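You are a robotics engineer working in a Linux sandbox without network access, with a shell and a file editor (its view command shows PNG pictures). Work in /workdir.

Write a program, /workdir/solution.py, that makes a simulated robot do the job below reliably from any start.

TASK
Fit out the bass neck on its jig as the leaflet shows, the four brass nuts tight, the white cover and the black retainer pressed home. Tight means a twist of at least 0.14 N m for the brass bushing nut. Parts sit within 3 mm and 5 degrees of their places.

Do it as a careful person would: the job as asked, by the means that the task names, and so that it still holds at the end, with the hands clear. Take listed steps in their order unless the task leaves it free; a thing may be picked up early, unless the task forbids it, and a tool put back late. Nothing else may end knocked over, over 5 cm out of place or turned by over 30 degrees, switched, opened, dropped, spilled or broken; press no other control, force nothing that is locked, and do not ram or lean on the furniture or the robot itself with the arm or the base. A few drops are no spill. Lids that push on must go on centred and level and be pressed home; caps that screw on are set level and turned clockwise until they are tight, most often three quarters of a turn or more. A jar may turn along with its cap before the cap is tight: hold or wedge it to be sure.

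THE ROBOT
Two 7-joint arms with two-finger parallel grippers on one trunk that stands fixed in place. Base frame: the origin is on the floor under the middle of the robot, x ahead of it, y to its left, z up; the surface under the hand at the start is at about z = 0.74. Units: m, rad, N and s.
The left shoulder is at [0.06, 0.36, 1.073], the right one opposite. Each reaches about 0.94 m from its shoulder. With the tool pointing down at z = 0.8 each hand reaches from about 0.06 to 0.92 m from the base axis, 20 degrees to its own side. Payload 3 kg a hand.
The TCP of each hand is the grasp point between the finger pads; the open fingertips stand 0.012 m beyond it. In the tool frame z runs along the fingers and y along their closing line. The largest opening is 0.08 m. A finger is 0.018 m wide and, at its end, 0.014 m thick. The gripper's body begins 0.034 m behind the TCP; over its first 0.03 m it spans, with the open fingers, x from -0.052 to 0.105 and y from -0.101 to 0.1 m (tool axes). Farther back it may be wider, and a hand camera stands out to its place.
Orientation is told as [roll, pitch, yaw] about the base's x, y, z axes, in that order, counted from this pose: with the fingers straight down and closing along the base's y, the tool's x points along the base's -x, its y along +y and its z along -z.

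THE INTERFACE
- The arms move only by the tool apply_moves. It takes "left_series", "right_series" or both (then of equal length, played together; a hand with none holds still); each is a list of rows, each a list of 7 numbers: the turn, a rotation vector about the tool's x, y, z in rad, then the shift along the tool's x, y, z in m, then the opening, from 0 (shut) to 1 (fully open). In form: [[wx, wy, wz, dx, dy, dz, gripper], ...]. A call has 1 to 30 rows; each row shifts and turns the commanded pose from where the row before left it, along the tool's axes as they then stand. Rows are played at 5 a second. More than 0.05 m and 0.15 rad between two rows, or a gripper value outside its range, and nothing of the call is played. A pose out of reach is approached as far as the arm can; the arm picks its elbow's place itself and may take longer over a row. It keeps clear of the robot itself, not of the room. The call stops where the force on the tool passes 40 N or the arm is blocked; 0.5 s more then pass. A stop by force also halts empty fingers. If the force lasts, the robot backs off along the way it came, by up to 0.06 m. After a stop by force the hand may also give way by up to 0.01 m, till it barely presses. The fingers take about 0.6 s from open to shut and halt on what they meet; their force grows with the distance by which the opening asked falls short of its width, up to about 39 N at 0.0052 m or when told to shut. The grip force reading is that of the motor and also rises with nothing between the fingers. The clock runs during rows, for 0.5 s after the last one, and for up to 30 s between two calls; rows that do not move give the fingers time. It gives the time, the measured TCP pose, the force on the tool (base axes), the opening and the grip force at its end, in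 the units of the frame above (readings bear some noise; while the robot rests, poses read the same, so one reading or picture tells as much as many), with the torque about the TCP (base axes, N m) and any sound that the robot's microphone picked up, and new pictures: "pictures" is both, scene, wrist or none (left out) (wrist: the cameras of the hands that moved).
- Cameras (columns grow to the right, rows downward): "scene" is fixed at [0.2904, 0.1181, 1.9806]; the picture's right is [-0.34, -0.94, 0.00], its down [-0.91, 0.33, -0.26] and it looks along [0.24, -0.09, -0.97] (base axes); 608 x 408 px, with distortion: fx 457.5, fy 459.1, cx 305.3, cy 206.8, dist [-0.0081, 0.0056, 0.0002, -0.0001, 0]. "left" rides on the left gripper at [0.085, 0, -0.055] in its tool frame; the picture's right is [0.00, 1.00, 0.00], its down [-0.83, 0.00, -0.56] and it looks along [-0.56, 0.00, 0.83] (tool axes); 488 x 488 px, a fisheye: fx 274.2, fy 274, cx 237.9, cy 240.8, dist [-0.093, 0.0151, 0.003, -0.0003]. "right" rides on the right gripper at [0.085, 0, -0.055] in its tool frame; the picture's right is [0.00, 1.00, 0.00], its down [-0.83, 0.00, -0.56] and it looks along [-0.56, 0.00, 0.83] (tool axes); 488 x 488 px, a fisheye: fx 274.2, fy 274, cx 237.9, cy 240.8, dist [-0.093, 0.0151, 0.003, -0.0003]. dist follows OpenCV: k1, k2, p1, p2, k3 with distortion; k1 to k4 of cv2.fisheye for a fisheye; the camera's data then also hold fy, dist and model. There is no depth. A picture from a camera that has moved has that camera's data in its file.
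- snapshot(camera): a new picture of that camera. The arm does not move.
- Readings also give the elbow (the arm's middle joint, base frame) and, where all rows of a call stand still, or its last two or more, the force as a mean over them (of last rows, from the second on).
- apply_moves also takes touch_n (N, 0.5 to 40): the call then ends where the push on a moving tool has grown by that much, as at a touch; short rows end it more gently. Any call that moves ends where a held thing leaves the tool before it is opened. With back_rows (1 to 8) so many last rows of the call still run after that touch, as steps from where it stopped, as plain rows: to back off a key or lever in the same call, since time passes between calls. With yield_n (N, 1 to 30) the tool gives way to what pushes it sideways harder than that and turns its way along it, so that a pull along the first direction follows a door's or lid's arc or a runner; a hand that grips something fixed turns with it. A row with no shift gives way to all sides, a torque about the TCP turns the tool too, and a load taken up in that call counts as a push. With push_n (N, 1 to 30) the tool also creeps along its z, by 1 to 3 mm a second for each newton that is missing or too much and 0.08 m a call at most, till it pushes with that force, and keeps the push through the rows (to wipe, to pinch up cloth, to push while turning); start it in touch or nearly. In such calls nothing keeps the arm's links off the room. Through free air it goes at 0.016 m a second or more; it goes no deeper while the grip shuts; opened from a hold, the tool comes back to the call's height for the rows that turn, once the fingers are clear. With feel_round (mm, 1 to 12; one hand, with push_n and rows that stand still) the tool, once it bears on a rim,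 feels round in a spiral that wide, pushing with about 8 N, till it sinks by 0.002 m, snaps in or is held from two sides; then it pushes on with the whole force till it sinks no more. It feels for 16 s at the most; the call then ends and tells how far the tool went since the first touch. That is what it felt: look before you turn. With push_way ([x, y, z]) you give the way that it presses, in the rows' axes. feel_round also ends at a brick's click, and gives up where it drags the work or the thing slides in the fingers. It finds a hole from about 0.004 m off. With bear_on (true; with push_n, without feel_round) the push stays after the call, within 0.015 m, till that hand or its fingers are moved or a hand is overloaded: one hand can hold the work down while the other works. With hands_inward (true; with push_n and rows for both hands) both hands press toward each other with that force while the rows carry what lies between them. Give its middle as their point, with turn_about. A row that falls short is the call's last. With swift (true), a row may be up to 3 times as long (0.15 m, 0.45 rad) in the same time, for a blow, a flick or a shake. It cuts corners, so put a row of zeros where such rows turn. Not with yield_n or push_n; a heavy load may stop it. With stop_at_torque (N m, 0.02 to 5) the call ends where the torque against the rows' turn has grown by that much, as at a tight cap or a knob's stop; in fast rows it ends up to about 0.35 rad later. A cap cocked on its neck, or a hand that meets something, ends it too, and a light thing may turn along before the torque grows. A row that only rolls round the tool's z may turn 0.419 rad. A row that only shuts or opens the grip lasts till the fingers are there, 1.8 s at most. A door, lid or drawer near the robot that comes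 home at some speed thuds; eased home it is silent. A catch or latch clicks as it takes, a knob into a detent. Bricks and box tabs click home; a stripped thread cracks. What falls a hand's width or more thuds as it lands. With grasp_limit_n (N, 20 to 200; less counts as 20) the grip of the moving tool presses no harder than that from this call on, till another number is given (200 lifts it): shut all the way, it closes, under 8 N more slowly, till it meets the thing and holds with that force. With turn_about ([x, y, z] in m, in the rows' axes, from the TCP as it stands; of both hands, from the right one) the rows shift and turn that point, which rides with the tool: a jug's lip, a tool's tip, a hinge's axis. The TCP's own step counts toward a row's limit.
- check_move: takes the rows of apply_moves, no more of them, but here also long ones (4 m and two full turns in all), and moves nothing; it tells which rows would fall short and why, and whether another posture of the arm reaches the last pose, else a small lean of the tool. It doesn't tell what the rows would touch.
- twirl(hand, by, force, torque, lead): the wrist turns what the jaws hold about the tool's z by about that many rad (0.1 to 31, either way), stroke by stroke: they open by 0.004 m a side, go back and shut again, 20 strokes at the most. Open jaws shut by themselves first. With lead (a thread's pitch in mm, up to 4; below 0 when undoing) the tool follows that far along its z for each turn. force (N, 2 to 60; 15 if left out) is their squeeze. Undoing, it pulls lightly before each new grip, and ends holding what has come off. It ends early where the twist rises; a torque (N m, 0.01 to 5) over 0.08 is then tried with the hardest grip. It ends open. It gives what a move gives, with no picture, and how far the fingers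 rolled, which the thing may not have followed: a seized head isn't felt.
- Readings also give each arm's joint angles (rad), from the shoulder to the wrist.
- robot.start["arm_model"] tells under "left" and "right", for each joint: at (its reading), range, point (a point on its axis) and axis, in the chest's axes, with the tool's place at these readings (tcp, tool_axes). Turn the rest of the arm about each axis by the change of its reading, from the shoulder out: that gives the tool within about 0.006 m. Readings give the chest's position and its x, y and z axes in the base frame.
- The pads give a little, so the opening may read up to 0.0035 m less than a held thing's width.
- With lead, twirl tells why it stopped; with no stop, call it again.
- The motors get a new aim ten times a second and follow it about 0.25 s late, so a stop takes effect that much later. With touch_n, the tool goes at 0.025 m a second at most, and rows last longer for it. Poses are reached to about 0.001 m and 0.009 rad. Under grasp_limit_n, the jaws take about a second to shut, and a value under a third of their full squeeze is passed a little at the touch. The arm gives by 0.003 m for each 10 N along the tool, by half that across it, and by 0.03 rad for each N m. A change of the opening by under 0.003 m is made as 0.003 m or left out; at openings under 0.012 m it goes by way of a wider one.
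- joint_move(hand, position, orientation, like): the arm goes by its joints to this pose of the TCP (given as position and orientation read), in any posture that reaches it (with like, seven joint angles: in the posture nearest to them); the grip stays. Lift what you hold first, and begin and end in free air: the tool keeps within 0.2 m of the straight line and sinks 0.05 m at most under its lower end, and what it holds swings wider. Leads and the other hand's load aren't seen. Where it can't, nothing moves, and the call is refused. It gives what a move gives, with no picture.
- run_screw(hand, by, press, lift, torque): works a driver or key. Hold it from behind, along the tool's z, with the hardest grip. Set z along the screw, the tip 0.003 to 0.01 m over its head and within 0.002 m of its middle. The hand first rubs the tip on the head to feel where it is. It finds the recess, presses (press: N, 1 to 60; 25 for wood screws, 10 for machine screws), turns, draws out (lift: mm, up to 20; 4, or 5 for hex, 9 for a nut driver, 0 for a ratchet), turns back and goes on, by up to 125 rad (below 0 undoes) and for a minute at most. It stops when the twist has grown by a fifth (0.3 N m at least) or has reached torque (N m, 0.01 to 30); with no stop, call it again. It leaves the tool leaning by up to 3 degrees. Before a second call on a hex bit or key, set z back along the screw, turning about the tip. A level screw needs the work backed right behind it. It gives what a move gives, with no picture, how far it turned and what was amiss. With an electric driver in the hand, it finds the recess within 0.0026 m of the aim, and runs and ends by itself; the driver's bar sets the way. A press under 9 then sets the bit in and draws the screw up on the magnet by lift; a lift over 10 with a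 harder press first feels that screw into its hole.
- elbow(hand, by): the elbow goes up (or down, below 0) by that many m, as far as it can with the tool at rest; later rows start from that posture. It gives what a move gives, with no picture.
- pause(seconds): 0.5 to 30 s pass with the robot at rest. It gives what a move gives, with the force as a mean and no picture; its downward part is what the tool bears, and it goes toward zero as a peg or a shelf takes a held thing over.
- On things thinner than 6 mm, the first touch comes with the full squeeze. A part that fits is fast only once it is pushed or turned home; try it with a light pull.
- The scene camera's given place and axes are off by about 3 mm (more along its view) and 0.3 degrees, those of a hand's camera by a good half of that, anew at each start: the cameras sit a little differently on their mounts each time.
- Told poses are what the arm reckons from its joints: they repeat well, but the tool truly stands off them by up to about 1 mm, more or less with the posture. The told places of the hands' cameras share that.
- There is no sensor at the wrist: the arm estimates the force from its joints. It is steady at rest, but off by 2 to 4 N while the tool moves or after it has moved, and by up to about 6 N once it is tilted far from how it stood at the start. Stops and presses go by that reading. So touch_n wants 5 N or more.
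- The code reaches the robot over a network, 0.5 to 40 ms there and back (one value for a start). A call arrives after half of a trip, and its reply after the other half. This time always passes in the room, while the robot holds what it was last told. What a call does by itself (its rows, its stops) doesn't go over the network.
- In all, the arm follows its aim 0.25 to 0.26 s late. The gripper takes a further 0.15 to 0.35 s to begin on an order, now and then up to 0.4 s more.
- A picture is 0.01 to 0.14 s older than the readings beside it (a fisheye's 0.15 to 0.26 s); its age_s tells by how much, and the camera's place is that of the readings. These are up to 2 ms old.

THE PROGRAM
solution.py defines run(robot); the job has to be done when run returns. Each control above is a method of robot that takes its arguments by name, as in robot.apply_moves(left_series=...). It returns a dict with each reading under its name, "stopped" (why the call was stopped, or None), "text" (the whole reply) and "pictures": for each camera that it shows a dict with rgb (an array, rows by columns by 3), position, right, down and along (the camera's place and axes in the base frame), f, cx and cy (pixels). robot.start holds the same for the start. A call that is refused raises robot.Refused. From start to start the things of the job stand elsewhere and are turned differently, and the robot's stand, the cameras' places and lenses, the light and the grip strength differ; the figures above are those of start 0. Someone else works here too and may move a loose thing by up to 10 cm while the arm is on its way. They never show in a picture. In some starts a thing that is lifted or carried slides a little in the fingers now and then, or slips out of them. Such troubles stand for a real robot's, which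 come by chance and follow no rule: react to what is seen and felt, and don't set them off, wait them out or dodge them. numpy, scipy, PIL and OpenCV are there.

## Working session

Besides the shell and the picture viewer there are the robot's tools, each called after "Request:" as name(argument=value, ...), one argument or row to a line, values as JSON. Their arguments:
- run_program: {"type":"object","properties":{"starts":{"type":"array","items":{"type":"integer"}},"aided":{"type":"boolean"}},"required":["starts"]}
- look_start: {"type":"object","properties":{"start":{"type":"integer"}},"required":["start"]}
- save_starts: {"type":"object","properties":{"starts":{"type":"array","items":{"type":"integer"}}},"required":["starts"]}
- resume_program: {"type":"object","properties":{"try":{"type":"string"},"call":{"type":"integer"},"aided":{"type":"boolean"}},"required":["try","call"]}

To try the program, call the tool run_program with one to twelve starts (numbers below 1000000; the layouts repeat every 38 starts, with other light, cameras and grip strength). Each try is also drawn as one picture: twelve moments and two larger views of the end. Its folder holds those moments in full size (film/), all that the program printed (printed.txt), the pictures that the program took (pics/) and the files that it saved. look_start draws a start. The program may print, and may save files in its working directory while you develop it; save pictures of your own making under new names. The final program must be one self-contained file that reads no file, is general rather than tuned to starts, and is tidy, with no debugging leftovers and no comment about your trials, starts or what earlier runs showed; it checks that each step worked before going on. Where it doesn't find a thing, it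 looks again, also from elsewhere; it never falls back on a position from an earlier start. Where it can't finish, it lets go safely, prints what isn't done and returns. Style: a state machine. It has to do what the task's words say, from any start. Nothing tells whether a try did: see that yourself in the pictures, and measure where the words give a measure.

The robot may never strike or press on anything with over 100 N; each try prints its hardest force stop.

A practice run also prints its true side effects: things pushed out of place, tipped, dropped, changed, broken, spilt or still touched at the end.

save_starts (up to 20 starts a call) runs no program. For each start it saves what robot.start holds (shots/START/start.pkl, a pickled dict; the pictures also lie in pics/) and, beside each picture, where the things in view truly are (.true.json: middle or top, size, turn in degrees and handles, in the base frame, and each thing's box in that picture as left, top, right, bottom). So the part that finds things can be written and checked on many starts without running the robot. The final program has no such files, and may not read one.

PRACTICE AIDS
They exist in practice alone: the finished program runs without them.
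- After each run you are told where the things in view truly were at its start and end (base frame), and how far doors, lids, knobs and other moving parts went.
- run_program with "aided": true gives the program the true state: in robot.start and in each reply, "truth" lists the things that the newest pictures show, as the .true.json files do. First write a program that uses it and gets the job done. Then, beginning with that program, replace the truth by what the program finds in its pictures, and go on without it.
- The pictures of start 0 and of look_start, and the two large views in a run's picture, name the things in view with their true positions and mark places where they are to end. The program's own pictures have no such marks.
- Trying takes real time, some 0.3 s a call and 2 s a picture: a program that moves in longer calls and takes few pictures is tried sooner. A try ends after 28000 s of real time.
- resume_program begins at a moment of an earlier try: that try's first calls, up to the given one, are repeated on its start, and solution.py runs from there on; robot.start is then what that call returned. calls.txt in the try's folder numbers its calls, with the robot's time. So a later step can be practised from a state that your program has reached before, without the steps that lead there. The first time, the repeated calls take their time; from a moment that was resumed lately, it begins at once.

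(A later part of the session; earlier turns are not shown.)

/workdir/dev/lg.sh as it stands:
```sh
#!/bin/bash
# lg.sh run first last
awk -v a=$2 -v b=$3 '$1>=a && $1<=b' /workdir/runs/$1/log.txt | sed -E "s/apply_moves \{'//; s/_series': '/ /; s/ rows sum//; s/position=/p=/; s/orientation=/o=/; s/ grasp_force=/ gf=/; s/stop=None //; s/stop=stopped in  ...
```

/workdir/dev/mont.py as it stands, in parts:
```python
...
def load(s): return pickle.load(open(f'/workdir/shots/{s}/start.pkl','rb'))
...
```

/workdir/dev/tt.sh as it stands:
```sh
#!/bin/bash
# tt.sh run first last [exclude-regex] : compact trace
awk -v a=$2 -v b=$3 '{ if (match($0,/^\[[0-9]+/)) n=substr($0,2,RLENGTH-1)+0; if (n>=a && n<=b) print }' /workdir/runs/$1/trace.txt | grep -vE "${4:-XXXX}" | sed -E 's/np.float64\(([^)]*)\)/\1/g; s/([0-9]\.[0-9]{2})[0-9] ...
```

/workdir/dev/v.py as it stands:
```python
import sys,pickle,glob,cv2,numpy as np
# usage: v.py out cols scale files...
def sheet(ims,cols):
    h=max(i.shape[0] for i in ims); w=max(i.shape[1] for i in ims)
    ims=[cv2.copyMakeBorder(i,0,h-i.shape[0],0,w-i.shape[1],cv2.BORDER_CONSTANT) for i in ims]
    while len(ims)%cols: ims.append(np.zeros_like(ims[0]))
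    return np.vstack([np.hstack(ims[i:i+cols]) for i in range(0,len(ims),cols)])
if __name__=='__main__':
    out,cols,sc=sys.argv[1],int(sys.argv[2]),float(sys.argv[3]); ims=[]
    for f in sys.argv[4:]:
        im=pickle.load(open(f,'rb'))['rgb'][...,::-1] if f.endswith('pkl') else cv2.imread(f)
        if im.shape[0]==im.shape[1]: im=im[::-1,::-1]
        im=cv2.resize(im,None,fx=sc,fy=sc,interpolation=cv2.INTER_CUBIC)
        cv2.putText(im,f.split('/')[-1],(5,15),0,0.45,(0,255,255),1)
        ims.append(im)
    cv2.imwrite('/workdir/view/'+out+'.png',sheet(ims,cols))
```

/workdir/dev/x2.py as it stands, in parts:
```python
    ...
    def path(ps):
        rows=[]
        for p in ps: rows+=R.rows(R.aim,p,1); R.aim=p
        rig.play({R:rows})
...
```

```bash
cd /workdir; dev/tt.sh 022_start33 30 700 "sure|grasp|inhand|anchor|STATE" 230
```

```text
[38] found in 26s [('mach' [511 -22 767] 0.63 0) ('mach' [518 -170 767] 0.68 0) ('mach' [590 -133 767] 0.63 0) ('mach' [603 -11 767] 0.6 0) ('cove' [749 -32 753] 0.77 0) ('bone' [540 -260 746] 0.72 0) ('bras' [624 97 744] 0.66 0) 
[42] examine MH [601.18 -33.78 740.06] [-0 -0 86.38] -> ['[600.85 -33.81 739.91] [-0 -0 86.16]']
[48] examine bone nut [539.67 -260.23 740.1] [-0 -0 158.35] -> ['[539.6 -259.42 740.1] [-0 -0 158.45]']
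[52] examine retainer [825.53 -85.66 748.08] [-0 -0 -0] -> ['[824.92 -85.82 748.04] [-0 -0 -0]']
[53] MOVE nut [624 97 744] spot right>right cost 0.0 lean 0,0 w19 p0.0
[61] DROPPED nut row 1 of 18 at [615 71 809]
CLEAR: the nut has slipped out of the fingers
[69] found in 1s [('bras' [624 98 744] 0.68 0)]
[69] search_near [0.615 0.071 0.809] missing {}
[70] MOVE nut [624 98 744] spot right>right cost 0.0 lean 0,0 w19 p0.0
[79] DROPPED nut row 15 of 18 at [491 -302 809]
CLEAR: the nut has slipped out of the fingers
[87] found in 1s [('bras' [503 -265 744] 0.57 0)]
[91] examine nut [503.05 -264.86 739.9] [-0 -0 38.91] -> ['[502.92 -264.98 740.09] [-0 -0 42.33]']
[91] search_near [ 0.491 -0.302 0.809] missing {}
[93] MOVE MH [511 -22 767] seat right>right cost 0.8 lean 10,10 w14 p0.0
[102] DROPPED MH row 7 of 10 at [737 78 833]
MACHINE_HEADS: the MH has slipped out of the fingers
[110] seen_in MH 3/3 False s=0.26 n=695 tones [0.13 0.46 0.08] off [6.2 -1.6 -5.3] 
[110] found in 7s []
[110] search_near [0.737 0.078 0.833] missing {'MH': 1}
[110] TRUTH [([602 -10 767] -4 0) ([687 20 759] 88 108) ([590 -132 767] -171 0) ([518 -168 767] -179 0)]
[111] MOVE MH [518 -170 767] seat left>left cost 0.9 lean 0,0 w14 p0.0
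[120] DROPPED MH row 1 of 13 at [542 -148 833]
MACHINE_HEADS: the MH has slipped out of the fingers
[128] found in 4s [('mach' [519 -171 767] 0.56 0)]
[132] examine MH [519.15 -147.83 739.8] [-0 0 -90.15] -> ['[519.16 -147.59 739.85] [-0 0 -89.75]']
[132] search_near [ 0.542 -0.148 0.833] missing {'MH': 1}
[132] TRUTH [([602 -10 767] -4 0) ([687 20 759] 88 108) ([590 -132 767] -171 0) ([519 -170 767] -180 0)]
[133] MOVE MH [590 -133 767] seat left>left cost 0.9 lean 0,0 w14 p0.0
[146] insert True off [0.07 0.37 0.23] [0.08 0.13 0.06]
[149] seen_in MH 1/1 True s=0.52 n=174 tones [0.21 -0.01 0.03] off [-0.9 1.1 0.5] TRUE [0.762 0.091 0.797] -89.0 0
[149] MOVE MH [602 -11 767] seat right>right cost 0.1 lean 0,0 w14 p0.0
[166] push 8 {'feel_round': 3} went [0.6 -3.2 -4.8] z 806.1 F [0.6 -0.6 5.2] []
[166] insert True off [1.51 -3.16 0.95] [-0.1 -0.52 -1.91]
[169] seen_in MH 1/1 False s=0.44 n=236 tones [0.14 0.07 0.03] off [0.5 -1.7 0.2] 
[173] seen_in MH 2/2 False s=0.34 n=485 tones [0.29 0.05 0.03] off [-0.2 -7.5 1] 
MACHINE_HEADS: the MH does not lie in its seat as it should
[181] seen_in MH 3/3 False s=0.43 n=730 tones [0.31 0.05 0.02] off [-0.1 -0.6 2.1] 
[181] found in 8s [('mach' [668 88 799] 0.52 13)]
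[185] examine MH [691.14 93.48 772.8] [0.43 -20.75 178.17] -> ['[691.17 93.55 773.57] [-0.36 -20.53 178.53]']
[185] search_near [0.691 0.089 0.77 ] missing {'MH': 1}
[185] TRUTH [([668 88 799] 90 13) ([687 20 759] 88 108) ([762 91 797] -89 0) ([519 -170 767] -180 0)]
[186] MOVE MH [668 88 799] seat right>right cost 0.4 lean 13,0 w14 p0.0
[199] insert True off [-0 -0.25 0.93] [-0.27 0.02 -0.05]
[202] seen_in MH 1/1 True s=0.60 n=230 tones [0.36 0.05 0.02] off [0.1 -0.1 -0.1] TRUE [0.669 0.091 0.797] 90.0 0
[202] MOVE MH [519 -171 767] seat left>left cost 0.9 lean 0,0 w14 p0.0
[216] insert True off [-0.12 -0.11 -0.15] [-0.16 -0.08 0.16]
[219] seen_in MH 1/1 True s=0.56 n=181 tones [0.27 -0.02 0.03] off [-1 0.2 0.2] TRUE [0.761 0.155 0.797] -90.0 0
[226] seen_in MH 3/3 False s=0.33 n=672 tones [-0.25 0.42 0.08] off [4 4.6 -4.4] 
[226] found in 5s []
[226] search_near [0.762 0.154 0.797] missing {'MH': 1}
[232] found in 7s []
[232] search_near [0.815 0.202 0.776] missing {'MH': 1}
[238] found in 4s []
[238] search_near [0.585 0.202 0.776] missing {'MH': 1}
[244] found in 5s []
[244] search_near [ 0.815 -0.028 0.776] missing {'MH': 1}
[250] found in 2s []
[250] search_near [ 0.585 -0.028 0.776] missing {'MH': 1}
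[256] found in 2s []
[256] search_near [0.815 0.422 0.776] missing {'MH': 1}
[262] found in 2s []
[262] search_near [0.585 0.422 0.776] missing {'MH': 1}
[269] found in 2s []
[269] search_near [ 0.815 -0.258 0.776] missing {'MH': 1}
[275] found in 2s []
[275] search_near [ 0.585 -0.258 0.776] missing {'MH': 1}
[282] found in 2s []
[282] search_near [0.815 0.642 0.776] missing {'MH': 1}
[288] found in 2s []
[288] search_near [0.585 0.642 0.776] missing {'MH': 1}
MACHINE_HEADS: a MH is nowhere to be seen
[296] seen_in MH 3/3 False s=0.37 n=640 tones [-0.23 0.41 0.09] off [6.6 -0.3 -7.2] 
[296] found in 5s []
[296] search_near [0.739 0.154 0.77 ] missing {'MH': 1}
[296] TRUTH [([669 91 797] 90 0) ([687 20 759] 88 108) ([762 91 797] -89 0) ([761 155 797] -90 0)]
[302] UNWIND left [-0.4 -0.525 -0.131 2.646 -0.075 1.019 -0.475]
[307] seen_in MH 3/3 False s=0.32 n=686 tones [-0.29 0.44 0.09] off [-0.6 8.1 1.2] 
[307] found in 5s []
[307] search_near [0.762 0.154 0.797] missing {'MH': 1}
[313] found in 8s []
[313] search_near [0.815 0.202 0.776] missing {'MH': 1}
[319] found in 4s []
[319] search_near [0.585 0.202 0.776] missing {'MH': 1}
[325] found in 5s []
[325] search_near [ 0.815 -0.028 0.776] missing {'MH': 1}
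[331] found in 3s []
[331] search_near [ 0.585 -0.028 0.776] missing {'MH': 1}
[337] found in 2s []
[337] search_near [0.815 0.422 0.776] missing {'MH': 1}
[343] found in 2s []
[343] search_near [0.585 0.422 0.776] missing {'MH': 1}
[350] found in 2s []
[350] search_near [ 0.815 -0.258 0.776] missing {'MH': 1}
[356] found in 1s []
[356] search_near [ 0.585 -0.258 0.776] missing {'MH': 1}
[363] found in 2s []
[363] search_near [0.815 0.642 0.776] missing {'MH': 1}
[369] found in 3s []
[369] search_near [0.585 0.642 0.776] missing {'MH': 1}
MACHINE_HEADS: a MH is nowhere to be seen
[377] seen_in MH 3/3 False s=0.35 n=673 tones [-0.4 0.32 0.1] off [5.8 -4.6 -3.6] 
[377] found in 5s []
[377] search_near [0.739 0.154 0.77 ] missing {'MH': 1}
[377] TRUTH [([669 91 797] 90 0) ([687 20 759] 88 108) ([762 91 797] -89 0) ([761 155 797] -90 0)]
[385] seen_in MH 3/3 False s=0.32 n=693 tones [-0.17 0.41 0.09] off [3.9 -4.4 -2.4] 
[385] found in 6s []
[385] search_near [0.762 0.154 0.797] missing {'MH': 1}
[391] found in 6s []
[391] search_near [0.815 0.202 0.776] missing {'MH': 1}
[397] found in 4s []
[397] search_near [0.585 0.202 0.776] missing {'MH': 1}
[403] found in 6s []
[403] search_near [ 0.815 -0.028 0.776] missing {'MH': 1}
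[409] found in 3s []
[409] search_near [ 0.585 -0.028 0.776] missing {'MH': 1}
[415] found in 1s []
[415] search_near [0.815 0.422 0.776] missing {'MH': 1}
[421] found in 2s []
[421] search_near [0.585 0.422 0.776] missing {'MH': 1}
[428] found in 2s []
[428] search_near [ 0.815 -0.258 0.776] missing {'MH': 1}
[434] found in 1s []
[434] search_near [ 0.585 -0.258 0.776] missing {'MH': 1}
[441] found in 2s []
[441] search_near [0.815 0.642 0.776] missing {'MH': 1}
[447] found in 3s []
[447] search_near [0.585 0.642 0.776] missing {'MH': 1}
MACHINE_HEADS: a MH is nowhere to be seen
[455] seen_in MH 3/3 False s=0.36 n=695 tones [-0.44 0.34 0.1] off [6 4.9 -3.5] 
[455] found in 5s []
[455] search_near [0.739 0.154 0.77 ] missing {'MH': 1}
[455] TRUTH [([669 91 797] 90 0) ([687 20 759] 88 108) ([762 91 797] -89 0) ([761 155 797] -90 0)]
[463] seen_in MH 3/3 False s=0.31 n=715 tones [-0.19 0.45 0.08] off [-5.5 -6.7 4.6] 
[463] found in 6s []
[463] search_near [0.762 0.154 0.797] missing {'MH': 1}
[469] found in 6s []
[469] search_near [0.815 0.202 0.776] missing {'MH': 1}
[475] found in 4s []
[475] search_near [0.585 0.202 0.776] missing {'MH': 1}
[481] found in 5s []
[481] search_near [ 0.815 -0.028 0.776] missing {'MH': 1}
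[487] found in 3s []
[487] search_near [ 0.585 -0.028 0.776] missing {'MH': 1}
[493] found in 2s []
[493] search_near [0.815 0.422 0.776] missing {'MH': 1}
[499] found in 2s []
[499] search_near [0.585 0.422 0.776] missing {'MH': 1}
[506] found in 2s []
[506] search_near [ 0.815 -0.258 0.776] missing {'MH': 1}
[512] found in 1s []
[512] search_near [ 0.585 -0.258 0.776] missing {'MH': 1}
[519] found in 2s []
[519] search_near [0.815 0.642 0.776] missing {'MH': 1}
[525] found in 3s []
[525] search_near [0.585 0.642 0.776] missing {'MH': 1}
MACHINE_HEADS: a MH is nowhere to be seen
[533] seen_in MH 3/3 False s=0.36 n=638 tones [-0.23 0.41 0.09] off [6.3 -0.5 -6.6] 
[533] found in 4s []
[533] search_near [0.739 0.154 0.77 ] missing {'MH': 1}
[533] TRUTH [([669 91 797] 90 0) ([687 20 759] 88 108) ([762 91 797] -89 0) ([761 155 797] -90 0)]
[539] UNWIND left [-0.4 -0.527 -0.133 2.644 -0.075 1.019 -0.475]
[544] seen_in MH 3/3 False s=0.33 n=694 tones [-0.32 0.45 0.09] off [-8.4 -0.8 6.1] 
[544] found in 5s []
[544] search_near [0.762 0.154 0.797] missing {'MH': 1}
[550] found in 7s []
[550] search_near [0.815 0.202 0.776] missing {'MH': 1}
[556] found in 4s []
[556] search_near [0.585 0.202 0.776] missing {'MH': 1}
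[562] found in 5s []
[562] search_near [ 0.815 -0.028 0.776] missing {'MH': 1}
[568] found in 3s []
[568] search_near [ 0.585 -0.028 0.776] missing {'MH': 1}
[574] found in 2s []
[574] search_near [0.815 0.422 0.776] missing {'MH': 1}
[580] found in 3s []
[580] search_near [0.585 0.422 0.776] missing {'MH': 1}
[587] found in 2s []
[587] search_near [ 0.815 -0.258 0.776] missing {'MH': 1}
[593] found in 1s []
[593] search_near [ 0.585 -0.258 0.776] missing {'MH': 1}
[600] found in 2s []
[600] search_near [0.815 0.642 0.776] missing {'MH': 1}
[606] found in 2s []
[606] search_near [0.585 0.642 0.776] missing {'MH': 1}
MACHINE_HEADS: a MH is nowhere to be seen
Not done: MHs neck washers nuts bone nut retainer cover
```

```bash
cd /workdir && cat dev/r1.py; sed -n 1,84p dev/lib.py | head -90; ls runs/022_start33/p01[01]*
```

```text
from lib import *
import re
def trace(run): return open(f'/workdir/runs/{run}/trace.txt').read().split('\n')
def pic(run,n): return P(glob.glob(f'/workdir/runs/{run}/p{n:04d}_*.pkl')[0])
def calls(run,pat): return [int(l[1:].split()[0]) for l in trace(run) if re.search(pat,l) and l.startswith('[')]
class _R: pass
def state(run,tag,i=0):
    f=sorted(glob.glob(f'/workdir/runs/{run}/state_*_{tag}.pkl'))[i]
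    class U(pickle.Unpickler):
        def persistent_load(s,p): return _R() if p[0]=='robot' else State[p[1]] if p[0]=='state' else globals()[p[1]]
    return U(open(f,'rb')).load()[1]
def mmdeg(s): return f"{(s[:3]*1e3).round(2).tolist()} {np.degrees(s[3:]).round(2).tolist()}"
def rel(a,b):
    T=inverse(a)@b; return mmdeg(np.r_[T[:3,3],turn_vector(T)])
"""loads the src parts into one namespace for offline work"""
import sys,glob,pickle,os
sys.path.insert(0,'/workdir/dev')
for _f in sorted(glob.glob('/workdir/src/*.py')): exec(compile(open(_f).read(),_f,'exec'))
from v import sheet
def ori2R(o): return Rotation.from_euler('xyz',o).as_matrix()@FINGERS_DOWN
def P(f,mount=None):
    import re
    d=pickle.load(open(f,'rb'))
    if 'told' in d:
        p=Picture.__new__(Picture); p.__dict__.update(d); p.rgb=p.rgb.astype(np.float32)
        p.tool=p.told@inverse(CAMERA_SEAT)
        if mount is not None: p.place=p.told@mount
    else:
        p=Picture(d,0.08,np.eye(4) if mount is None else mount,np.zeros(3),None); p.truth=d.get('truth')
    p.name=f
    return p
def PP(g,mount=None): return [P(f,mount) for f in sorted(glob.glob('/workdir/runs/'+g))]
def gam(im,g=0.6): return (255*(np.clip(im,0,255)/255.)**g).astype(np.uint8)
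def zoom(p,at,half,n=400,things=(),g=.7,terrain=None):
    at=np.array(at,float); a=at-p.eye; d=np.linalg.norm(a); a/=d
    r=-p.place[:3,0]; r=unit(r-a*(r@a)); dn=np.cross(a,r)
    t=(np.arange(n)+.5)/n*2-1; X,Y=np.meshgrid(t*half,t*half)
    im=gam(p.sample(p.project(at+X[...,None]*r+Y[...,None]*dn),how=cv2.INTER_CUBIC)[...,::-1],g).copy()
    for S,T in things:
        idx,_,_=visible_edges(S,T,p,terrain); Q=apply(T,S.points[idx])-p.eye; Q=Q/(Q@a)[:,None]*d
        for q in Q: cv2.circle(im,(int((q@r/half+1)/2*n),int((q@dn/half+1)/2*n)),1,(0,0,255),-1)
    return im
def ortho(p,T,half,res=0.00025,grid=0.01,g=0.7):
    hx,hy=(half,half) if np.isscalar(half) else half
    a=np.arange(-hx,hx,res)+res/2; b=np.arange(hy,-hy,-res)-res/2; A,B=np.meshgrid(a,b)
    im=gam(p.sample(p.project(apply(T,np.stack([A,B,0*A],-1))),how=cv2.INTER_CUBIC)[...,::-1],g).copy()
    if grid:
        for x in np.arange(-int(hx/grid),int(hx/grid)+1)*grid:
            for y in np.arange(-int(hy/grid),int(hy/grid)+1)*grid:
                cv2.circle(im,(int(round((x+hx)/res-.5)),int(round((hy-y)/res-.5))),3 if abs(x)+abs(y)<1e-9 else 1,(0,255,255),-1)
    return im
def show(ims,cols,name='a'): cv2.imwrite(f'/workdir/view/{name}.png',sheet(ims,cols))
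def fmt(T): return f"{(T[:3,3]*1e3).round(2).tolist()} {np.degrees(turn_vector(T)).round(2).tolist()}"
def fitpar(make,par,Ts,views,free,dof=slack(3,3,0,3),reaches=(3,2,1.5,1.5),terrain=None):
    """shape parameters + one pose per group of views"""
    par=dict(par); Ts=list(Ts); use=np.nonzero(dof>0)[0]
    for reach in reaches:
        S=make(par); D=[]
        for k in free:
            p2=dict(par); p2[k]+=1e-4; D.append((make(p2).points-S.points)/1e-4)
        A=[];b=[];w=[]
        for gi,(T,vs) in enumerate(zip(Ts,views)):
            for v in vs:
                idx,px,n=visible_edges(S,T,v,terrain)
                if not len(idx): continue
                off,cl=nearest_edges(v,px,n,reach); pts=apply(T,S.points[idx])
                pull=np.stack([((v.project(pts+1e-5*a)-px)*n).sum(1)/1e-5 for a in np.eye(3)],1)
                J=np.zeros((len(idx),len(free)+len(use)*len(Ts)))
                for j,d in enumerate(D): J[:,j]=((d[idx]@T[:3,:3].T)*pull).sum(1)
                J[:,len(free)+gi*len(use):][:,:len(use)]=np.c_[pull,np.cross(pts-T[:3,3],pull)][:,use]*dof[use]
                A.append(J);b.append(off);w.append(cl)
        A,b,w=map(np.concatenate,(A,b,w)); x=np.zeros(A.shape[1])
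        for wd in (reach,.5*reach,.3*reach,.3*reach,.3*reach):
            W=w/(1+((b-A@x)/wd)**2); x=np.linalg.solve(A.T@(W[:,None]*A)+np.eye(len(x))*2,A.T@(W*b))
        for j,k in enumerate(free): par[k]+=x[j]
        for gi in range(len(Ts)):
            st=np.zeros(6); st[use]=x[len(free)+gi*len(use):][:len(use)]*dof[use]; Ts[gi]=nudged(Ts[gi],st)
    print({k:round(float(v),2) for k,v in par.items()},'support',np.mean(w*np.exp(-((b-A@x)/.9)**2)).round(3))
    return par,Ts
def cal(g,G,n=None):
    V=PP(g,np.eye(4)); G,m=calibrate(V if n is None else V[n],G); return G,m
_C={}
def data(s):
    """calibrated pictures, plate and start truth of a data run"""
    f=f'/workdir/dev/cal{s}.pkl'
    V=[v for v in PP(f'018_start{s}/p0*right.pkl',np.eye(4))]
    if not os.path.exists(f):
        import re,ast
        t=open(f'/workdir/runs/018_start{s}/printed.txt').read(); a=[ast.literal_eval(x) for x in re.findall(r'\[[^\]]*\]',t.split('\n')[0])]
        pickle.dump((pose(np.array(a[0])*MM,turn(np.radians(a[1]))),pose(np.array(a[2])*MM,turn(np.radians(a[3])))),open(f,'wb'))
    G,m=pickle.load(open(f,'rb'))
    tint=table_tint(V[0].rgb)
    for v in V: v.place=v.told@m; v.tint=tint
    from tr import truth
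    T=truth(s)
    if s==2: V=V[:-5]
    return V,G,T
STARTS=(2,9,10,12,15,18,19,20,21,24,25,32)
runs/022_start33/p0106_right.pkl
runs/022_start33/p0108_right.pkl
runs/022_start33/p0110_right.pkl
runs/022_start33/p0114_left.pkl
```

```bash
cd /workdir && dev/tt.sh 022_start18 50 800 "sure|grasp|inhand|anchor|STATE|insert True|seen_in.*True|examine" 200 | sed -n 1,120p
```

```text
[80] MOVE MH [607 -338 767] seat right>right cost 0.0 lean 0,0 w14 p0.0
[90] DROPPED MH row 12 of 13 at [712 40 837]
MACHINE_HEADS: the MH has slipped out of the fingers
[98] seen_in MH 3/3 False s=0.31 n=717 tones [0.14 0.15 0.06] off [4.3 -5.7 -5] 
[98] found in 9s [('mach' [707 24 802] 0.55 0)]
[102] search_near [0.712 0.04 0.837] missing {}
[102] TRUTH [([421 -236 767] 173 0) ([552 -101 767] -7 0) ([467 -123 767] -60 0) ([706 24 803] -92 0)]
[103] MOVE MH [707 24 802] seat right>right cost 0.0 lean 0,0 w14 p0.0
[118] MOVE MH [467 -123 767] seat right>right cost 0.1 lean 0,0 w14 p0.0
[127] DROPPED MH row 18 of 19 at [619 40 839]
MACHINE_HEADS: the MH has slipped out of the fingers
[135] seen_in MH 3/3 False s=0.32 n=724 tones [0.12 0.13 0.05] off [0.3 8.5 -0.2] 
[135] found in 10s [('mach' [607 31 802] 0.55 0)]
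[139] search_near [0.619 0.039 0.839] missing {}
[139] TRUTH [([421 -236 767] 173 0) ([552 -101 767] -7 0) ([607 32 803] 87 0) ([712 40 797] -90 0)]
[140] MOVE MH [607 31 802] seat right>right cost 0.0 lean 0,0 w14 p0.0
[153] MOVE MH [552 -101 767] seat right>right cost 0.3 lean 5,5 w14 p0.0
[168] MOVE MH [421 -237 767] seat right>right cost 0.1 lean 0,0 w14 p0.0
[189] MOVE neck [482 397 752] seat left>left cost 0.9 lean 1,0 w48 p0.0
[193] neck [-0.1 0.1 -0.02] [-0.19 -0.45 -0.19] s=0.72 n=671 to goal [-187.19 31.13 -43.08] [-0.78 -0.2 -0.95]
[201] neck [0.3 0.52 0.91] [0.15 0.07 -0.09] s=0.61 n=615 to goal [-0.72 0.27 54.33] [0.3 0.05 -0.16]
[203] neck [0.16 -0.52 -0.77] [0.03 0.01 0.02] s=0.61 n=634 to goal [-0.76 0.05 43.96] [0.33 0.06 -0.15]
[205] neck [-0.16 0.11 -0.45] [-0.03 0.32 -0.01] s=0.59 n=682 to goal [-0.93 0.32 27.72] [-0.04 0.38 -0.16]
[207] neck [-0.18 0.3 1.3] [-0.47 -0.16 -0.12] s=0.61 n=695 to goal [0.96 0.52 27.33] [-0.56 -0.35 0.13]
[210] neck [-0.15 -0.65 0.16] [0.05 -0.05 -0.14] s=0.58 n=718 to goal [0.69 0.01 13.18] [-0.11 -0.23 -0.01]
[219] neck end [-0.15 -0.65 0.16] [0.05 -0.05 -0.14] s=0.58 n=718 to goal [0.8 0.11 0.12] [-0.34 0.01 0.23]
[220] MOVE washer [657 -97 757] seat right>right cost 0.3 lean 5,5 w23 p0.0
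[228] DROPPED washer row 1 of 9 at [656 -97 840]
WASHERS: the washer has slipped out of the fingers
[236] found in 1s [('wash' [657 -97 757] 0.68 0)]
[236] search_near [ 0.656 -0.097 0.84 ] missing {}
[242] TRUTH [([656 -97 757] -83 0) ([664 -148 757] -82 0) ([671 -200 757] -82 0) ([678 -251 757] -82 0)]
[243] MOVE washer [679 -252 757] seat right>right cost 0.0 lean 0,0 w23 p0.0
[252] DROPPED washer row 11 of 11 at [689 40 845]
WASHERS: the washer has slipped out of the fingers
[260] found in 0s []
[260] search_near [0.689 0.04 0.845] missing {}
[266] TRUTH [([656 -97 757] -83 0) ([664 -148 757] -82 0) ([671 -200 757] -82 0) ([689 41 800] -43 0)]
[267] MOVE washer [664 -149 757] seat right>right cost 0.0 lean 0,0 w23 p0.0
[281] MOVE washer [671 -200 757] seat right>right cost 0.3 lean 0,0 w23 p0.0
[294] MOVE washer [657 -97 757] seat right>right cost 0.3 lean 5,5 w23 p0.0
[319] MOVE nut [559 65 744] seat right>right cost 0.2 lean 0,0 w19 p0.1
[328] DROPPED nut row 12 of 14 at [691 40 853]
NUTS: the nut has slipped out of the fingers
[336] seen_in nut 3/3 False s=0.38 n=305 tones [0.46 0.12 0.01] off [1.2 -0 -1.5] 
[336] found in 2s [('bras' [649 57 804] 0.62 0)]
[340] search_near [0.691 0.04 0.853] missing {}
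[346] TRUTH [([648 57 804] -26 175) ([573 163 744] 110 0) ([554 -200 744] 159 0) ([760 122 744] -163 0)]
[347] MOVE nut [555 -200 744] seat right>right cost 0.0 lean 0,0 w19 p0.0
[356] DROPPED nut row 2 of 10 at [609 -104 798]
NUTS: the nut has slipped out of the fingers
[364] found in 3s [('bras' [591 -153 744] 0.57 0)]
[368] search_near [ 0.609 -0.104 0.798] missing {}
[374] TRUTH [([648 57 804] -26 175) ([573 163 744] 110 0) ([591 -153 744] 141 0) ([760 122 744] -163 0)]
[375] MOVE nut [649 57 804] seat right>right cost 0.0 lean 0,0 w19 p0.0
[390] MOVE nut [591 -153 744] seat right>right cost 0.0 lean 0,0 w19 p0.0
[408] MOVE nut [573 163 744] seat right>right cost 1.3 lean 5,5 w21 p0.8
[426] MOVE nut [760 121 744] seat left>left cost 2.9 lean 5,5 w19 p0.3
[454] MOVE bone nut [673 -302 750] seat right>right cost 0.8 lean 5,15 w5 p0.0
[464] DROPPED bone nut row 19 of 20 at [665 186 852]
BONE_NUT: the bone nut has slipped out of the fingers
[472] seen_in bone nut 3/3 False s=0.41 n=281 tones [-0.41 0.39 -0.04] off [-0 -0.2 -0.7] 
[472] found in 1s [('bone' [664 175 804] 0.63 0)]
[478] search_near [0.665 0.186 0.852] missing {}
[484] TRUTH [([664 176 805] -91 0)]
[485] DRAG bone nut left 0.4 lean 0 by [ -6. -23. 0.]
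[492] push 5 {} went [-6.2 -22.8 -0.1] z 822.7 F [-1.1 1.5 6.1] []
[500] MOVE bone nut [659 154 804] seat left>left cost 0.9 lean 0,0 w5 p0.0
[519] MOVE retainer [719 -102 758] seat right>right cost 0.0 lean 0,0 w19 p0.0
[529] DROPPED retainer row 8 of 11 at [666 72 844]
RETAINER: the retainer has slipped out of the fingers
[537] seen_in retainer 3/3 False s=0.24 n=165 tones [-0.06 0.29 -0.37] off [0.1 0.2 0] 
[537] found in 3s [('reta' [673 24 806] 0.42 63)]
[541] found in 4s []
[541] search_near [0.666 0.071 0.844] missing {'retainer': 1}
[547] TRUTH [([672 24 805] 116 63)]
[554] seen_in retainer 3/3 False s=0.26 n=182 tones [0.17 0.26 -0.39] off [-0.9 0.3 0.7] 
[554] found in 3s []
[554] search_near [0.673 0.024 0.806] missing {'retainer': 1}
[560] found in 3s [('reta' [672 24 806] 0.43 61)]
[564] found in 5s []
[564] search_near [ 0.765 -0.078 0.776] missing {'retainer': 1}
[571] found in 3s []
[571] search_near [0.765 0.152 0.776] missing {'retainer': 1}
[577] found in 2s [('reta' [673 20 804] 0.43 65)]
[581] search_near [ 0.535 -0.078 0.776] missing {}
[581] MOVE retainer [672 24 806] seat right>right cost 3.4 lean 38,25 w19 p0.6
RETAINER: the retainer lies badly in the fingers
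[608] found in 2s [('reta' [454 30 746] 0.47 62)]
[612] search_near [0.457 0.036 0.747] missing {}
[618] TRUTH [([454 31 746] 169 63)]
[619] MOVE retainer [454 30 747] seat right>right cost 2.0 lean 47,15 w19 p0.3
[640] push 22 {} went [0.6 0.2 -1.1] z 821.6 F [-10 -5.5 23.1] ['heard: snap']
[643] MOVE cover [473 -30 745] seat right>right cost 0.9 lean 10,10 w22 p0.2
[652] DROPPED cover row 5 of 14 at [536 24 841]
COVER: the cover has slipped out of the fingers
[660] found in 9s [('cove' [507 -30 745] 0.61 180)]
[664] search_near [0.536 0.024 0.841] missing {}
[670] TRUTH [([507 -29 745] -59 180)]
[671] MOVE cover [507 -30 745] seat right>left cost 1.4 lean 0,0 w40 p0.7
COVER: the fingers did not shut on the cover as they should
[689] found in 0s []
[689] search_near [ 0.507 -0.03 0.745] missing {}
[695] TRUTH [([506 -29 745] -59 180)]
[696] MOVE cover [507 -30 745] seat left>right cost 2.0 lean 0,5 w40 p0.7
[728] push 12 {'feel_round': 2} went [-0.8 3.3 -2.7] z 813.1 F [1.8 -3.2 9.2] []
[736] push 22 {} went [-0.2 0.7 -1.4] z 814.0 F [-9.3 -5.7 22.1] ['heard: snap']
The neck is fitted out.
```

```bash
cd /workdir && dev/tt.sh 022_start15 50 1300 "sure|inhand|anchor|STATE|insert True|seen_in.*True|examine| neck |search_near" 200 | awk '!/found in [0-9]+s \[\]/' | sed -n 1,150p
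```

```text
[55] MOVE MH [427 -30 767] seat right>right cost 0.1 lean 0,0 w14 p0.0
[60] grasp w 0.013 want 0.0137 miss [-0.23 0 -0.59]
[64] DROPPED MH row 12 of 19 at [606 34 824]
MACHINE_HEADS: the MH has slipped out of the fingers
[72] seen_in MH 3/3 False s=0.40 n=693 tones [-0.05 0.48 0.09] off [4.7 5.2 -4.7] 
[72] found in 11s [('mach' [518 19 750] 0.49 103) ('wash' [575 -93 753] 0.62 21)]
[80] TRUTH [([517 19 751] -107 103) ([459 -308 767] 149 0) ([491 -115 767] -142 0) ([440 -212 767] -160 0)]
[81] MOVE MH [491 -115 767] seat right>right cost 0.0 lean 0,0 w14 p0.0
[86] grasp w 0.013 want 0.0137 miss [0.26 0 0.1]
[90] DROPPED MH row 8 of 9 at [662 40 839]
MACHINE_HEADS: the MH has slipped out of the fingers
[98] seen_in MH 3/3 False s=0.39 n=714 tones [0.25 0.44 0.08] off [0.7 7.6 1.5] 
[98] found in 13s [('mach' [629 -34 767] 0.6 0) ('wash' [575 -97 749] 0.59 0)]
[106] TRUTH [([517 19 751] -107 103) ([459 -308 767] 149 0) ([628 -34 767] -91 0) ([440 -212 767] -160 0)]
[107] MOVE MH [441 -212 767] seat right>right cost 0.1 lean 0,0 w14 p0.0
[112] grasp w 0.013 want 0.0137 miss [-0.26 0 -0.55]
[122] MOVE MH [459 -308 767] seat right>right cost 0.1 lean 0,0 w14 p0.0
[127] grasp w 0.0133 want 0.0137 miss [0.19 0 0.29]
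[138] MOVE MH [629 -34 767] seat right>right cost 0.0 lean 0,0 w14 p0.0
[143] grasp w 0.0129 want 0.0137 miss [-0.5 0 -0.18]
[153] push 8 {'feel_round': 3} went [-1.2 0.2 -3.2] z 799.7 F [4.5 2.5 -0.5] []
[156] DRAG MH right 0.5 lean 0 by [-21. -12. 0.]
[161] push 5 {} went [-20.3 -12 -0.2] z 778.9 F [1.6 -0.9 4] []
[173] found in 7s [('mach' [498 7 751] 0.52 103) ('bras' [491 -25 744] 0.72 0)]
[177] MOVE MH [498 8 750] spot right>right cost 0.4 lean 1,3 w14 p0.3
[182] grasp w 0.0127 want 0.0137 miss [0.1 0 -0.13]
[196] MOVE MH [423 -39 751] spot left>left cost 5.0 lean 24,61 w14 p0.6
[202] grasp w 0.0127 want 0.0137 miss [-1 0 -1.22]
[214] MOVE MH [423 -47 767] seat right>right cost 0.0 lean 0,0 w14 p0.0
[220] grasp w 0.0133 want 0.0137 miss [0.19 0 0.27]
[244] grasp w 0.0477 want 0.048 miss [-0.12 0 0.33]
[267] MOVE washer [576 -128 757] seat right>right cost 0.1 lean 0,0 w23 p0.0
[273] grasp w 0.0289 want 0.0226 miss None
WASHERS: the fingers did not shut on the washer as they should
[281] found in 5s [('cove' [708 -160 752] 0.71 29) ('wash' [564 -94 749] 0.64 0) ('wash' [603 -177 754] 0.69 27) ('wash' [584 -225 754] 0.59 24)]
[299] TRUTH [([564 -95 749] -75 0) ([572 -136 759] 16 90) ([602 -177 754] -56 27) ([583 -225 754] -81 25)]
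[300] MOVE washer [603 -177 754] seat right>right cost 1.1 lean 3,25 w23 p0.3
[305] grasp w 0.0218 want 0.0226 miss [0.58 0 -1.3]
[309] DROPPED washer row 12 of 15 at [636 24 841]
WASHERS: the washer has slipped out of the fingers
[317] seen_in washer 3/3 False s=0.39 n=184 tones [0.28 0.23 -0.3] off [-0.3 0.3 2.8] 
[317] found in 2s [('wash' [617 -16 743] 0.57 18)]
[327] TRUTH [([564 -95 749] -75 0) ([572 -136 759] 16 90) ([617 -16 741] 80 0) ([583 -225 754] -81 25)]
[328] MOVE washer [564 -94 749] seat right>right cost 2.5 lean 0,0 w23 p2.5
WASHERS: the fingers were stopped short of the washer
[345] found in 2s [('wash' [712 -132 755] 0.49 41) ('wash' [616 -16 745] 0.49 35)]
[353] found in 2s [('wash' [668 76 799] 0.45 0)]
[363] TRUTH [([564 -95 749] -75 0) ([572 -136 759] 16 90) ([617 -16 741] 80 0) ([583 -225 754] -81 25)]
[364] MOVE washer [564 -94 749] seat left>left cost 3.3 lean 0,0 w23 p2.5
WASHERS: the fingers were stopped short of the washer
[388] TRUTH [([564 -95 749] -75 0) ([572 -136 759] 16 90) ([617 -16 741] 80 0) ([583 -225 754] -81 25)]
[389] MOVE washer [564 -94 749] seat right>right cost 3.3 lean 0,0 w23 p2.8
[395] grasp w 0.0217 want 0.0226 miss [0.54 0 -0.96]
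[399] DROPPED washer row 7 of 9 at [639 41 845]
WASHERS: the washer has slipped out of the fingers
[407] seen_in washer 3/3 False s=0.42 n=210 tones [0.12 0.23 -0.27] off [-0.1 0.6 3.9] 
[407] found in 2s [('wash' [617 1 800] 0.73 0) ('wash' [618 176 816] 0.49 32) ('wash' [561 93 789] 0.45 44)]
[415] found in 3s [('wash' [618 -21 741] 0.44 0)]
[425] TRUTH [([616 1 800] -96 0) ([572 -136 759] 16 90) ([617 -16 741] 80 0) ([583 -225 754] -81 25)]
[426] MOVE washer [617 1 800] seat right>right cost 2.5 lean 0,0 w23 p2.5
[431] grasp w 0.0215 want 0.0226 miss [-0.87 0 -0.18]
[441] DRAG washer right 0.3 lean 0 by [-24. -0. 0.]
[446] push 5 {} went [-23.4 -0.7 -2.1] z 767.1 F [1.3 0.6 2] []
[464] found in 4s [('cove' [691 -166 756] 0.59 31)]
[474] found in 1s [('wash' [657 74 805] 0.47 47) ('wash' [575 -3 805] 0.44 39)]
[488] found in 1s [('wash' [562 -223 757] 0.52 0) ('wash' [564 8 764] 0.48 35)]
[496] MOVE washer [562 -223 753] seat right>right cost 2.0 lean 3,5 w23 p0.3
WASHERS: the fingers were stopped short of the washer
[519] TRUTH [([640 40 800] -84 0) ([561 -135 759] 13 90) ([617 -16 741] 80 0) ([559 -222 749] -78 0)]
[526] found in 1s [('wash' [560 -225 757] 0.47 0)]
[542] found in 1s [('wash' [616 -16 746] 0.64 23) ('wash' [560 -221 751] 0.46 15)]
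[556] found in 1s [('wash' [562 -223 757] 0.53 0)]
[560] MOVE washer [562 -223 757] seat right>right cost 0.3 lean 5,5 w23 p0.0
WASHERS: the washer is not where it was
[580] TRUTH [([640 40 800] -84 0) ([561 -135 759] 13 90) ([617 -16 741] 80 0) ([559 -222 749] -78 0)]
[587] found in 1s [('wash' [722 -218 754] 0.48 46) ('wash' [710 -175 756] 0.44 46)]
[601] found in 1s [('wash' [530 -143 755] 0.44 50)]
[611] found in 1s [('wash' [615 -20 748] 0.44 15) ('wash' [649 3 806] 0.44 33)]
[618] UNWIND right [-0.201 -0.548 -0.323 2.639 -0.19 1.037 -0.379]
[622] found in 1s [('wash' [559 -223 755] 0.45 40)]
[626] MOVE washer [558 -221 754] seat right>right cost 1.3 lean 6,30 w23 p0.3
[632] grasp w 0.029 want 0.0226 miss None
WASHERS: the fingers did not shut on the washer as they should
[632] GIVEN UP washer
[634] MOVE nut [746 -3 744] seat right>right cost 0.4 lean 0,0 w19 p0.1
[639] grasp w 0.0182 want 0.019 miss [0.04 0 0.31]
[643] DROPPED nut row 7 of 10 at [655 35 850]
NUTS: the nut has slipped out of the fingers
[651] seen_in nut 3/3 False s=0.45 n=250 tones [0.54 0.11 -0.01] off [-0.3 -0.9 -1.4] 
[651] found in 1s [('bras' [771 -79 744] 0.74 0)]
[657] TRUTH [([785 -211 744] 115 0) ([565 -359 744] -47 0) ([770 -79 744] -119 0) ([490 -26 744] 141 0)]
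[658] MOVE nut [567 -358 744] seat right>right cost 0.0 lean 0,0 w19 p0.0
[663] grasp w 0.0183 want 0.019 miss [0.42 0 -0.29]
[667] DROPPED nut row 14 of 14 at [639 41 852]
NUTS: the nut has slipped out of the fingers
[675] seen_in nut 3/3 False s=0.45 n=353 tones [0.42 0.13 -0.01] off [-0.2 -0.2 4.4] 
[675] found in 1s [('bras' [634 69 803] 0.74 0)]
[681] TRUTH [([785 -211 744] 115 0) ([634 68 803] 33 180) ([770 -79 744] -119 0) ([490 -26 744] 141 0)]
[682] MOVE nut [634 69 803] seat right>right cost 0.0 lean 0,0 w19 p0.0
[687] grasp w 0.0182 want 0.019 miss [-0.12 0 -0.19]
[702] MOVE nut [786 -210 744] seat right>right cost 0.3 lean 5,5 w19 p0.0
[707] grasp w 0.0185 want 0.019 miss [0.42 0 -0.01]
[717] MOVE nut [491 -25 744] seat right>right cost 0.0 lean 0,0 w19 p0.0
[722] grasp w 0.0182 want 0.019 miss [-0.29 0 -0.06]
[735] MOVE nut [771 -79 744] seat right>right cost 1.9 lean 15,15 w21 p1.1
[740] grasp w 0.0202 want 0.0212 miss [-0.23 0 -0.61]
[764] MOVE bone nut [517 -312 746] seat right>right cost 0.2 lean 0,0 w5 p0.0
[769] grasp w 0.0039 want 0.005 miss [0.5 0 -0.58]
[773] DROPPED bone nut row 10 of 20 at [568 -48 848]
BONE_NUT: the bone nut has slipped out of the fingers
[781] found in 1s [('bone' [610 -145 750] 0.66 88)]
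[793] TRUTH [([610 -145 750] -93 90)]
[794] MOVE bone nut [610 -145 750] spot right>right cost 1.2 lean 2,0 w40 p1.1
[799] grasp w 0.0389 want 0.04 miss [0.4 0 -0.75]
[813] DRAG bone nut right 1.0 lean 0 by [-17. -17. 0.]
[818] push 5 {} went [-6.7 -7.4 0.6] z 756.7 F [1.9 -0.1 0.3] ['the force on the tool passed its limit at 40 N (the reading']
[826] MOVE bone nut [416 1 742] spot right>right cost 0.9 lean 0,0 w40 p0.8
[831] grasp w 0.0389 want 0.04 miss [0.05 0 -0.94]
[845] DRAG bone nut right 1.1 lean 0 by [-17. -17. 0.]
[852] push 5 {} went [-16.5 -17 -0.1] z 756.2 F [1.7 1.1 6] []
[860] MOVE bone nut [407 -10 742] spot right>right cost 0.9 lean 2,0 w40 p0.8
[865] grasp w 0.0389 want 0.04 miss [0.12 0 -1.09]
[880] MOVE bone nut [423 6 742] spot right>right cost 0.9 lean 1,0 w40 p0.8
[885] grasp w 0.0389 want 0.04 miss [0.02 0 -0.79]
[899] MOVE bone nut [423 6 742] spot right>right cost 0.9 lean 0,0 w40 p0.8
[904] grasp w 0.0389 want 0.04 miss [-0.23 0 -0.76]
[918] MOVE bone nut [423 6 742] spot right>right cost 0.9 lean 1,0 w40 p0.8
[923] grasp w 0.0389 want 0.04 miss [-0.19 0 -0.75]
[938] DRAG bone nut right 1.1 lean 0 by [-12. -21. 0.]
[943] push 5 {} went [-12 -20.6 -0.2] z 756.0 F [2.3 0.8 4.3] []
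[951] MOVE bone nut [413 -11 742] spot right>right cost 0.9 lean 2,0 w40 p0.8
[956] grasp w 0.0389 want 0.04 miss [0.2 0 -0.62]
[970] MOVE bone nut [424 5 742] spot right>right cost 1.0 lean 2,5 w40 p0.8
[977] grasp w 0.0389 want 0.04 miss [0.05 0 -0.3]
[991] MOVE bone nut [423 5 742] spot right>right cost 0.9 lean 2,0 w40 p0.8
[996] grasp w 0.0389 want 0.04 miss [0.31 0 -0.45]
[1010] MOVE bone nut [423 5 742] seat right>left cost 4.8 lean 47,0 w40 p1.3
[1017] grasp w 0.0389 want 0.04 miss [0.78 0 0.07]
[1027] grasp w 0.0042 want 0.005 miss [0.28 0 0.13]
[1042] MOVE retainer [707 158 750] seat left>left cost 1.1 lean 5,5 w19 p0.0
[1047] grasp w 0.0178 want 0.0188 miss [0.03 0 -0.61]
[1051] DROPPED retainer row 10 of 14 at [624 81 843]
RETAINER: the retainer has slipped out of the fingers
[1059] seen_in retainer 3/3 False s=0.21 n=165 tones [-0.27 0.19 -0.31] off [-0.6 -0.5 2.2] 
[1059] found in 2s [('reta' [614 87 808] 0.58 180)]
[1070] TRUTH [([613 86 809] -93 180)]
[1071] MOVE retainer [614 87 808] seat right>left cost 1.1 lean 0,0 w19 p0.6
[1079] grasp w 0.0175 want 0.0188 miss [-0.35 0 -0.42]
RETAINER: the fingers were stopped short of the retainer
[1121] TRUTH [([423 2 750] -93 180)]
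```

```bash
cd /workdir/dev && cat > r8.py <<'EOF'
from r1 import *
run=sys.argv[1]; names=sys.argv[2].split(',')
last=None
for f in sorted(glob.glob(f'/workdir/runs/{run}/p0*.pkl')):
    n=int(os.path.basename(f)[1:5])
    if n>int(sys.argv[3]): break
    t=pickle.load(open(f,'rb'))['truth']
    cur={(x['name'][:4],*np.round(np.array(x['centre'])*1e3/3).astype(int)):x for x in t if x['name'][:2] in names}
    new=[x for k,x in cur.items() if last is not None and not any(k[0]==q[0] and max(abs(a-b) for a,b in zip(k[1:],q[1:]))<=1 for q in last)]
    if new: print(n,[(x['name'][:4],np.round(np.array(x['centre'])*1e3).astype(int).tolist(),x['tilt']) for x in new])
    last=set(cur)|(last or set())
EOF
python3 r8.py 022_start15 he,tr 300; cd ..; dev/lg.sh 022_start15 61 66 260; dev/lg.sh 022_start15 87 92 260
```

```text
68 [('head', [574, -93, 753], 23)]
277 [('head', [564, -95, 749], 0), ('head', [602, -177, 754], 27), ('head', [583, -225, 754], 25), ('trus', [708, -161, 753], 31)]
61 t=163.4 right 2 [0.0 0.0 0.0 0.0 -0.0 -0.015] g=0.000'} -> p=[0.4467 -0.0426 0.7836] o=[0.004 -0.004 -2.882] F=[0.6 0.6 -1.5] T=[-0.08 0.12 0.0] w=0.013 gf=29.9 j=[-0.106 0.592 0.7 2.309 -0.831 0.513 -2.135] :: 
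62 t=166.2 right 11 [0.0013 -0.0005 1.515 0.0741 -0.0811 -0.0332] g=0.000'} -> p=[0.5582 0.0063 0.8168] o=[-0.002 0.004 1.897] F=[-0.1 0.0 -0.9] T=[0.05 0.23 0.03] w=0.013 gf=29.4 j=[0.182 0.649 0.464 1.93 -0.461 0.667 -0.965] :: 
63 t=167.3 right 3 [0.0002 -0.0 0.4132 -0.0073 -0.032 -0.009] g=0.271'} -> p=[0.5881 0.0186 0.8263] o=[0.005 0.004 1.475] F=[0.4 0.8 0.1] T=[-0.11 0.11 0.08] w=0.022 gf=0.1 j=[0.264 0.686 0.389 1.799 -0.367 0.733 -0.627] :: 
64 t=168.4 right 1 [0.0 0.0 0.0 0.0 0.0 0.0] g=0.000'} -> p=[0.5883 0.0187 0.8264] o=[0.005 0.002 1.475] F=[2.7 -0.4 0.7] T=[0.1 0.32 0.0] w=0.0092 gf=29.8 j=[0.262 0.686 0.389 1.799 -0.367 0.733 -0.627] :: 
65 t=169.4 pause {'seconds': 0.5} -> p=[0.5883 0.0187 0.8264] o=[0.003 0.002 1.475] F=[2.9 -0.5 0.6] T=[0.1 0.3 -0.01] w=0.0092 gf=29.4 j=[0.264 0.686 0.389 1.799 -0.367 0.733 -0.627] :: 
66 t=170.5 right 3 [0.0 0.0 0.0 0.0001 0.0002 -0.04] g=0.000'} -> p=[0.5883 0.0185 0.8663] o=[0.003 0.002 1.477] F=[3.3 1.0 -2.7] T=[-0.05 0.47 0.07] w=0.0092 gf=30.5 j=[0.241 0.613 0.417 1.808 -0.332 0.794 -0.648] :: 
87 t=218.3 right 2 [0.0 0.0 0.0 0.0 0.0 -0.015] g=0.000'} -> p=[0.4768 -0.0976 0.7846] o=[0.005 0.005 0.948] F=[1.5 -1.1 -0.7] T=[0.22 0.16 -0.1] w=0.013 gf=30.1 j=[0.283 0.433 0.236 2.388 -0.281 0.353 -0.185] :: 
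88 t=220.2 right 7 [0.0035 -0.001 -0.6667 -0.1362 -0.0778 -0.0499] g=0.000'} -> p=[0.5991 0.0056 0.835] o=[0.003 -0.003 1.609] F=[-0.8 0.0 1.5] T=[0.0 0.0 0.02] w=0.013 gf=29.9 j=[0.239 0.67 0.387 1.801 -0.349 0.74 -0.798] :: 
89 t=221.3 right 3 [0.0008 -0.0007 -0.2222 -0.0304 -0.0437 -0.0078] g=0.271'} -> p=[0.6397 0.0397 0.8421] o=[0.0 0.0 1.834] F=[0.3 0.6 0.4] T=[-0.07 0.02 0.07] w=0.022 gf=0.0 j=[0.267 0.808 0.414 1.543 -0.387 0.874 -1.016] :: 
90 t=222.4 right 1 [0.0 0.0 0.0 0.0 0.0 0.0] g=0.000'} -> p=[0.6389 0.0401 0.8422] o=[0.0 0.0 1.833] F=[1.1 -1.0 0.1] T=[0.05 0.19 0.1] w=0.0 gf=23.3 j=[0.267 0.806 0.414 1.545 -0.387 0.873 -1.014] :: 
91 t=223.4 pause {'seconds': 0.5} -> p=[0.6389 0.0401 0.8422] o=[0.0 0.0 1.833] F=[1.1 -1.0 0.2] T=[0.05 0.19 0.1] w=0.0 gf=24.1 j=[0.267 0.806 0.414 1.545 -0.387 0.873 -1.014] :: 
92 t=224.5 right 3 [0.0 0.0 0.0 0.0 -0.0 -0.04] g=0.000'} -> p=[0.6393 0.0399 0.8823] o=[0.0 -0.002 1.833] F=[1.5 1.2 -0.3] T=[-0.12 0.25 -0.02] w=0.0 gf=23.6 j=[0.253 0.742 0.436 1.546 -0.361 0.934 -1.028] :: 
```

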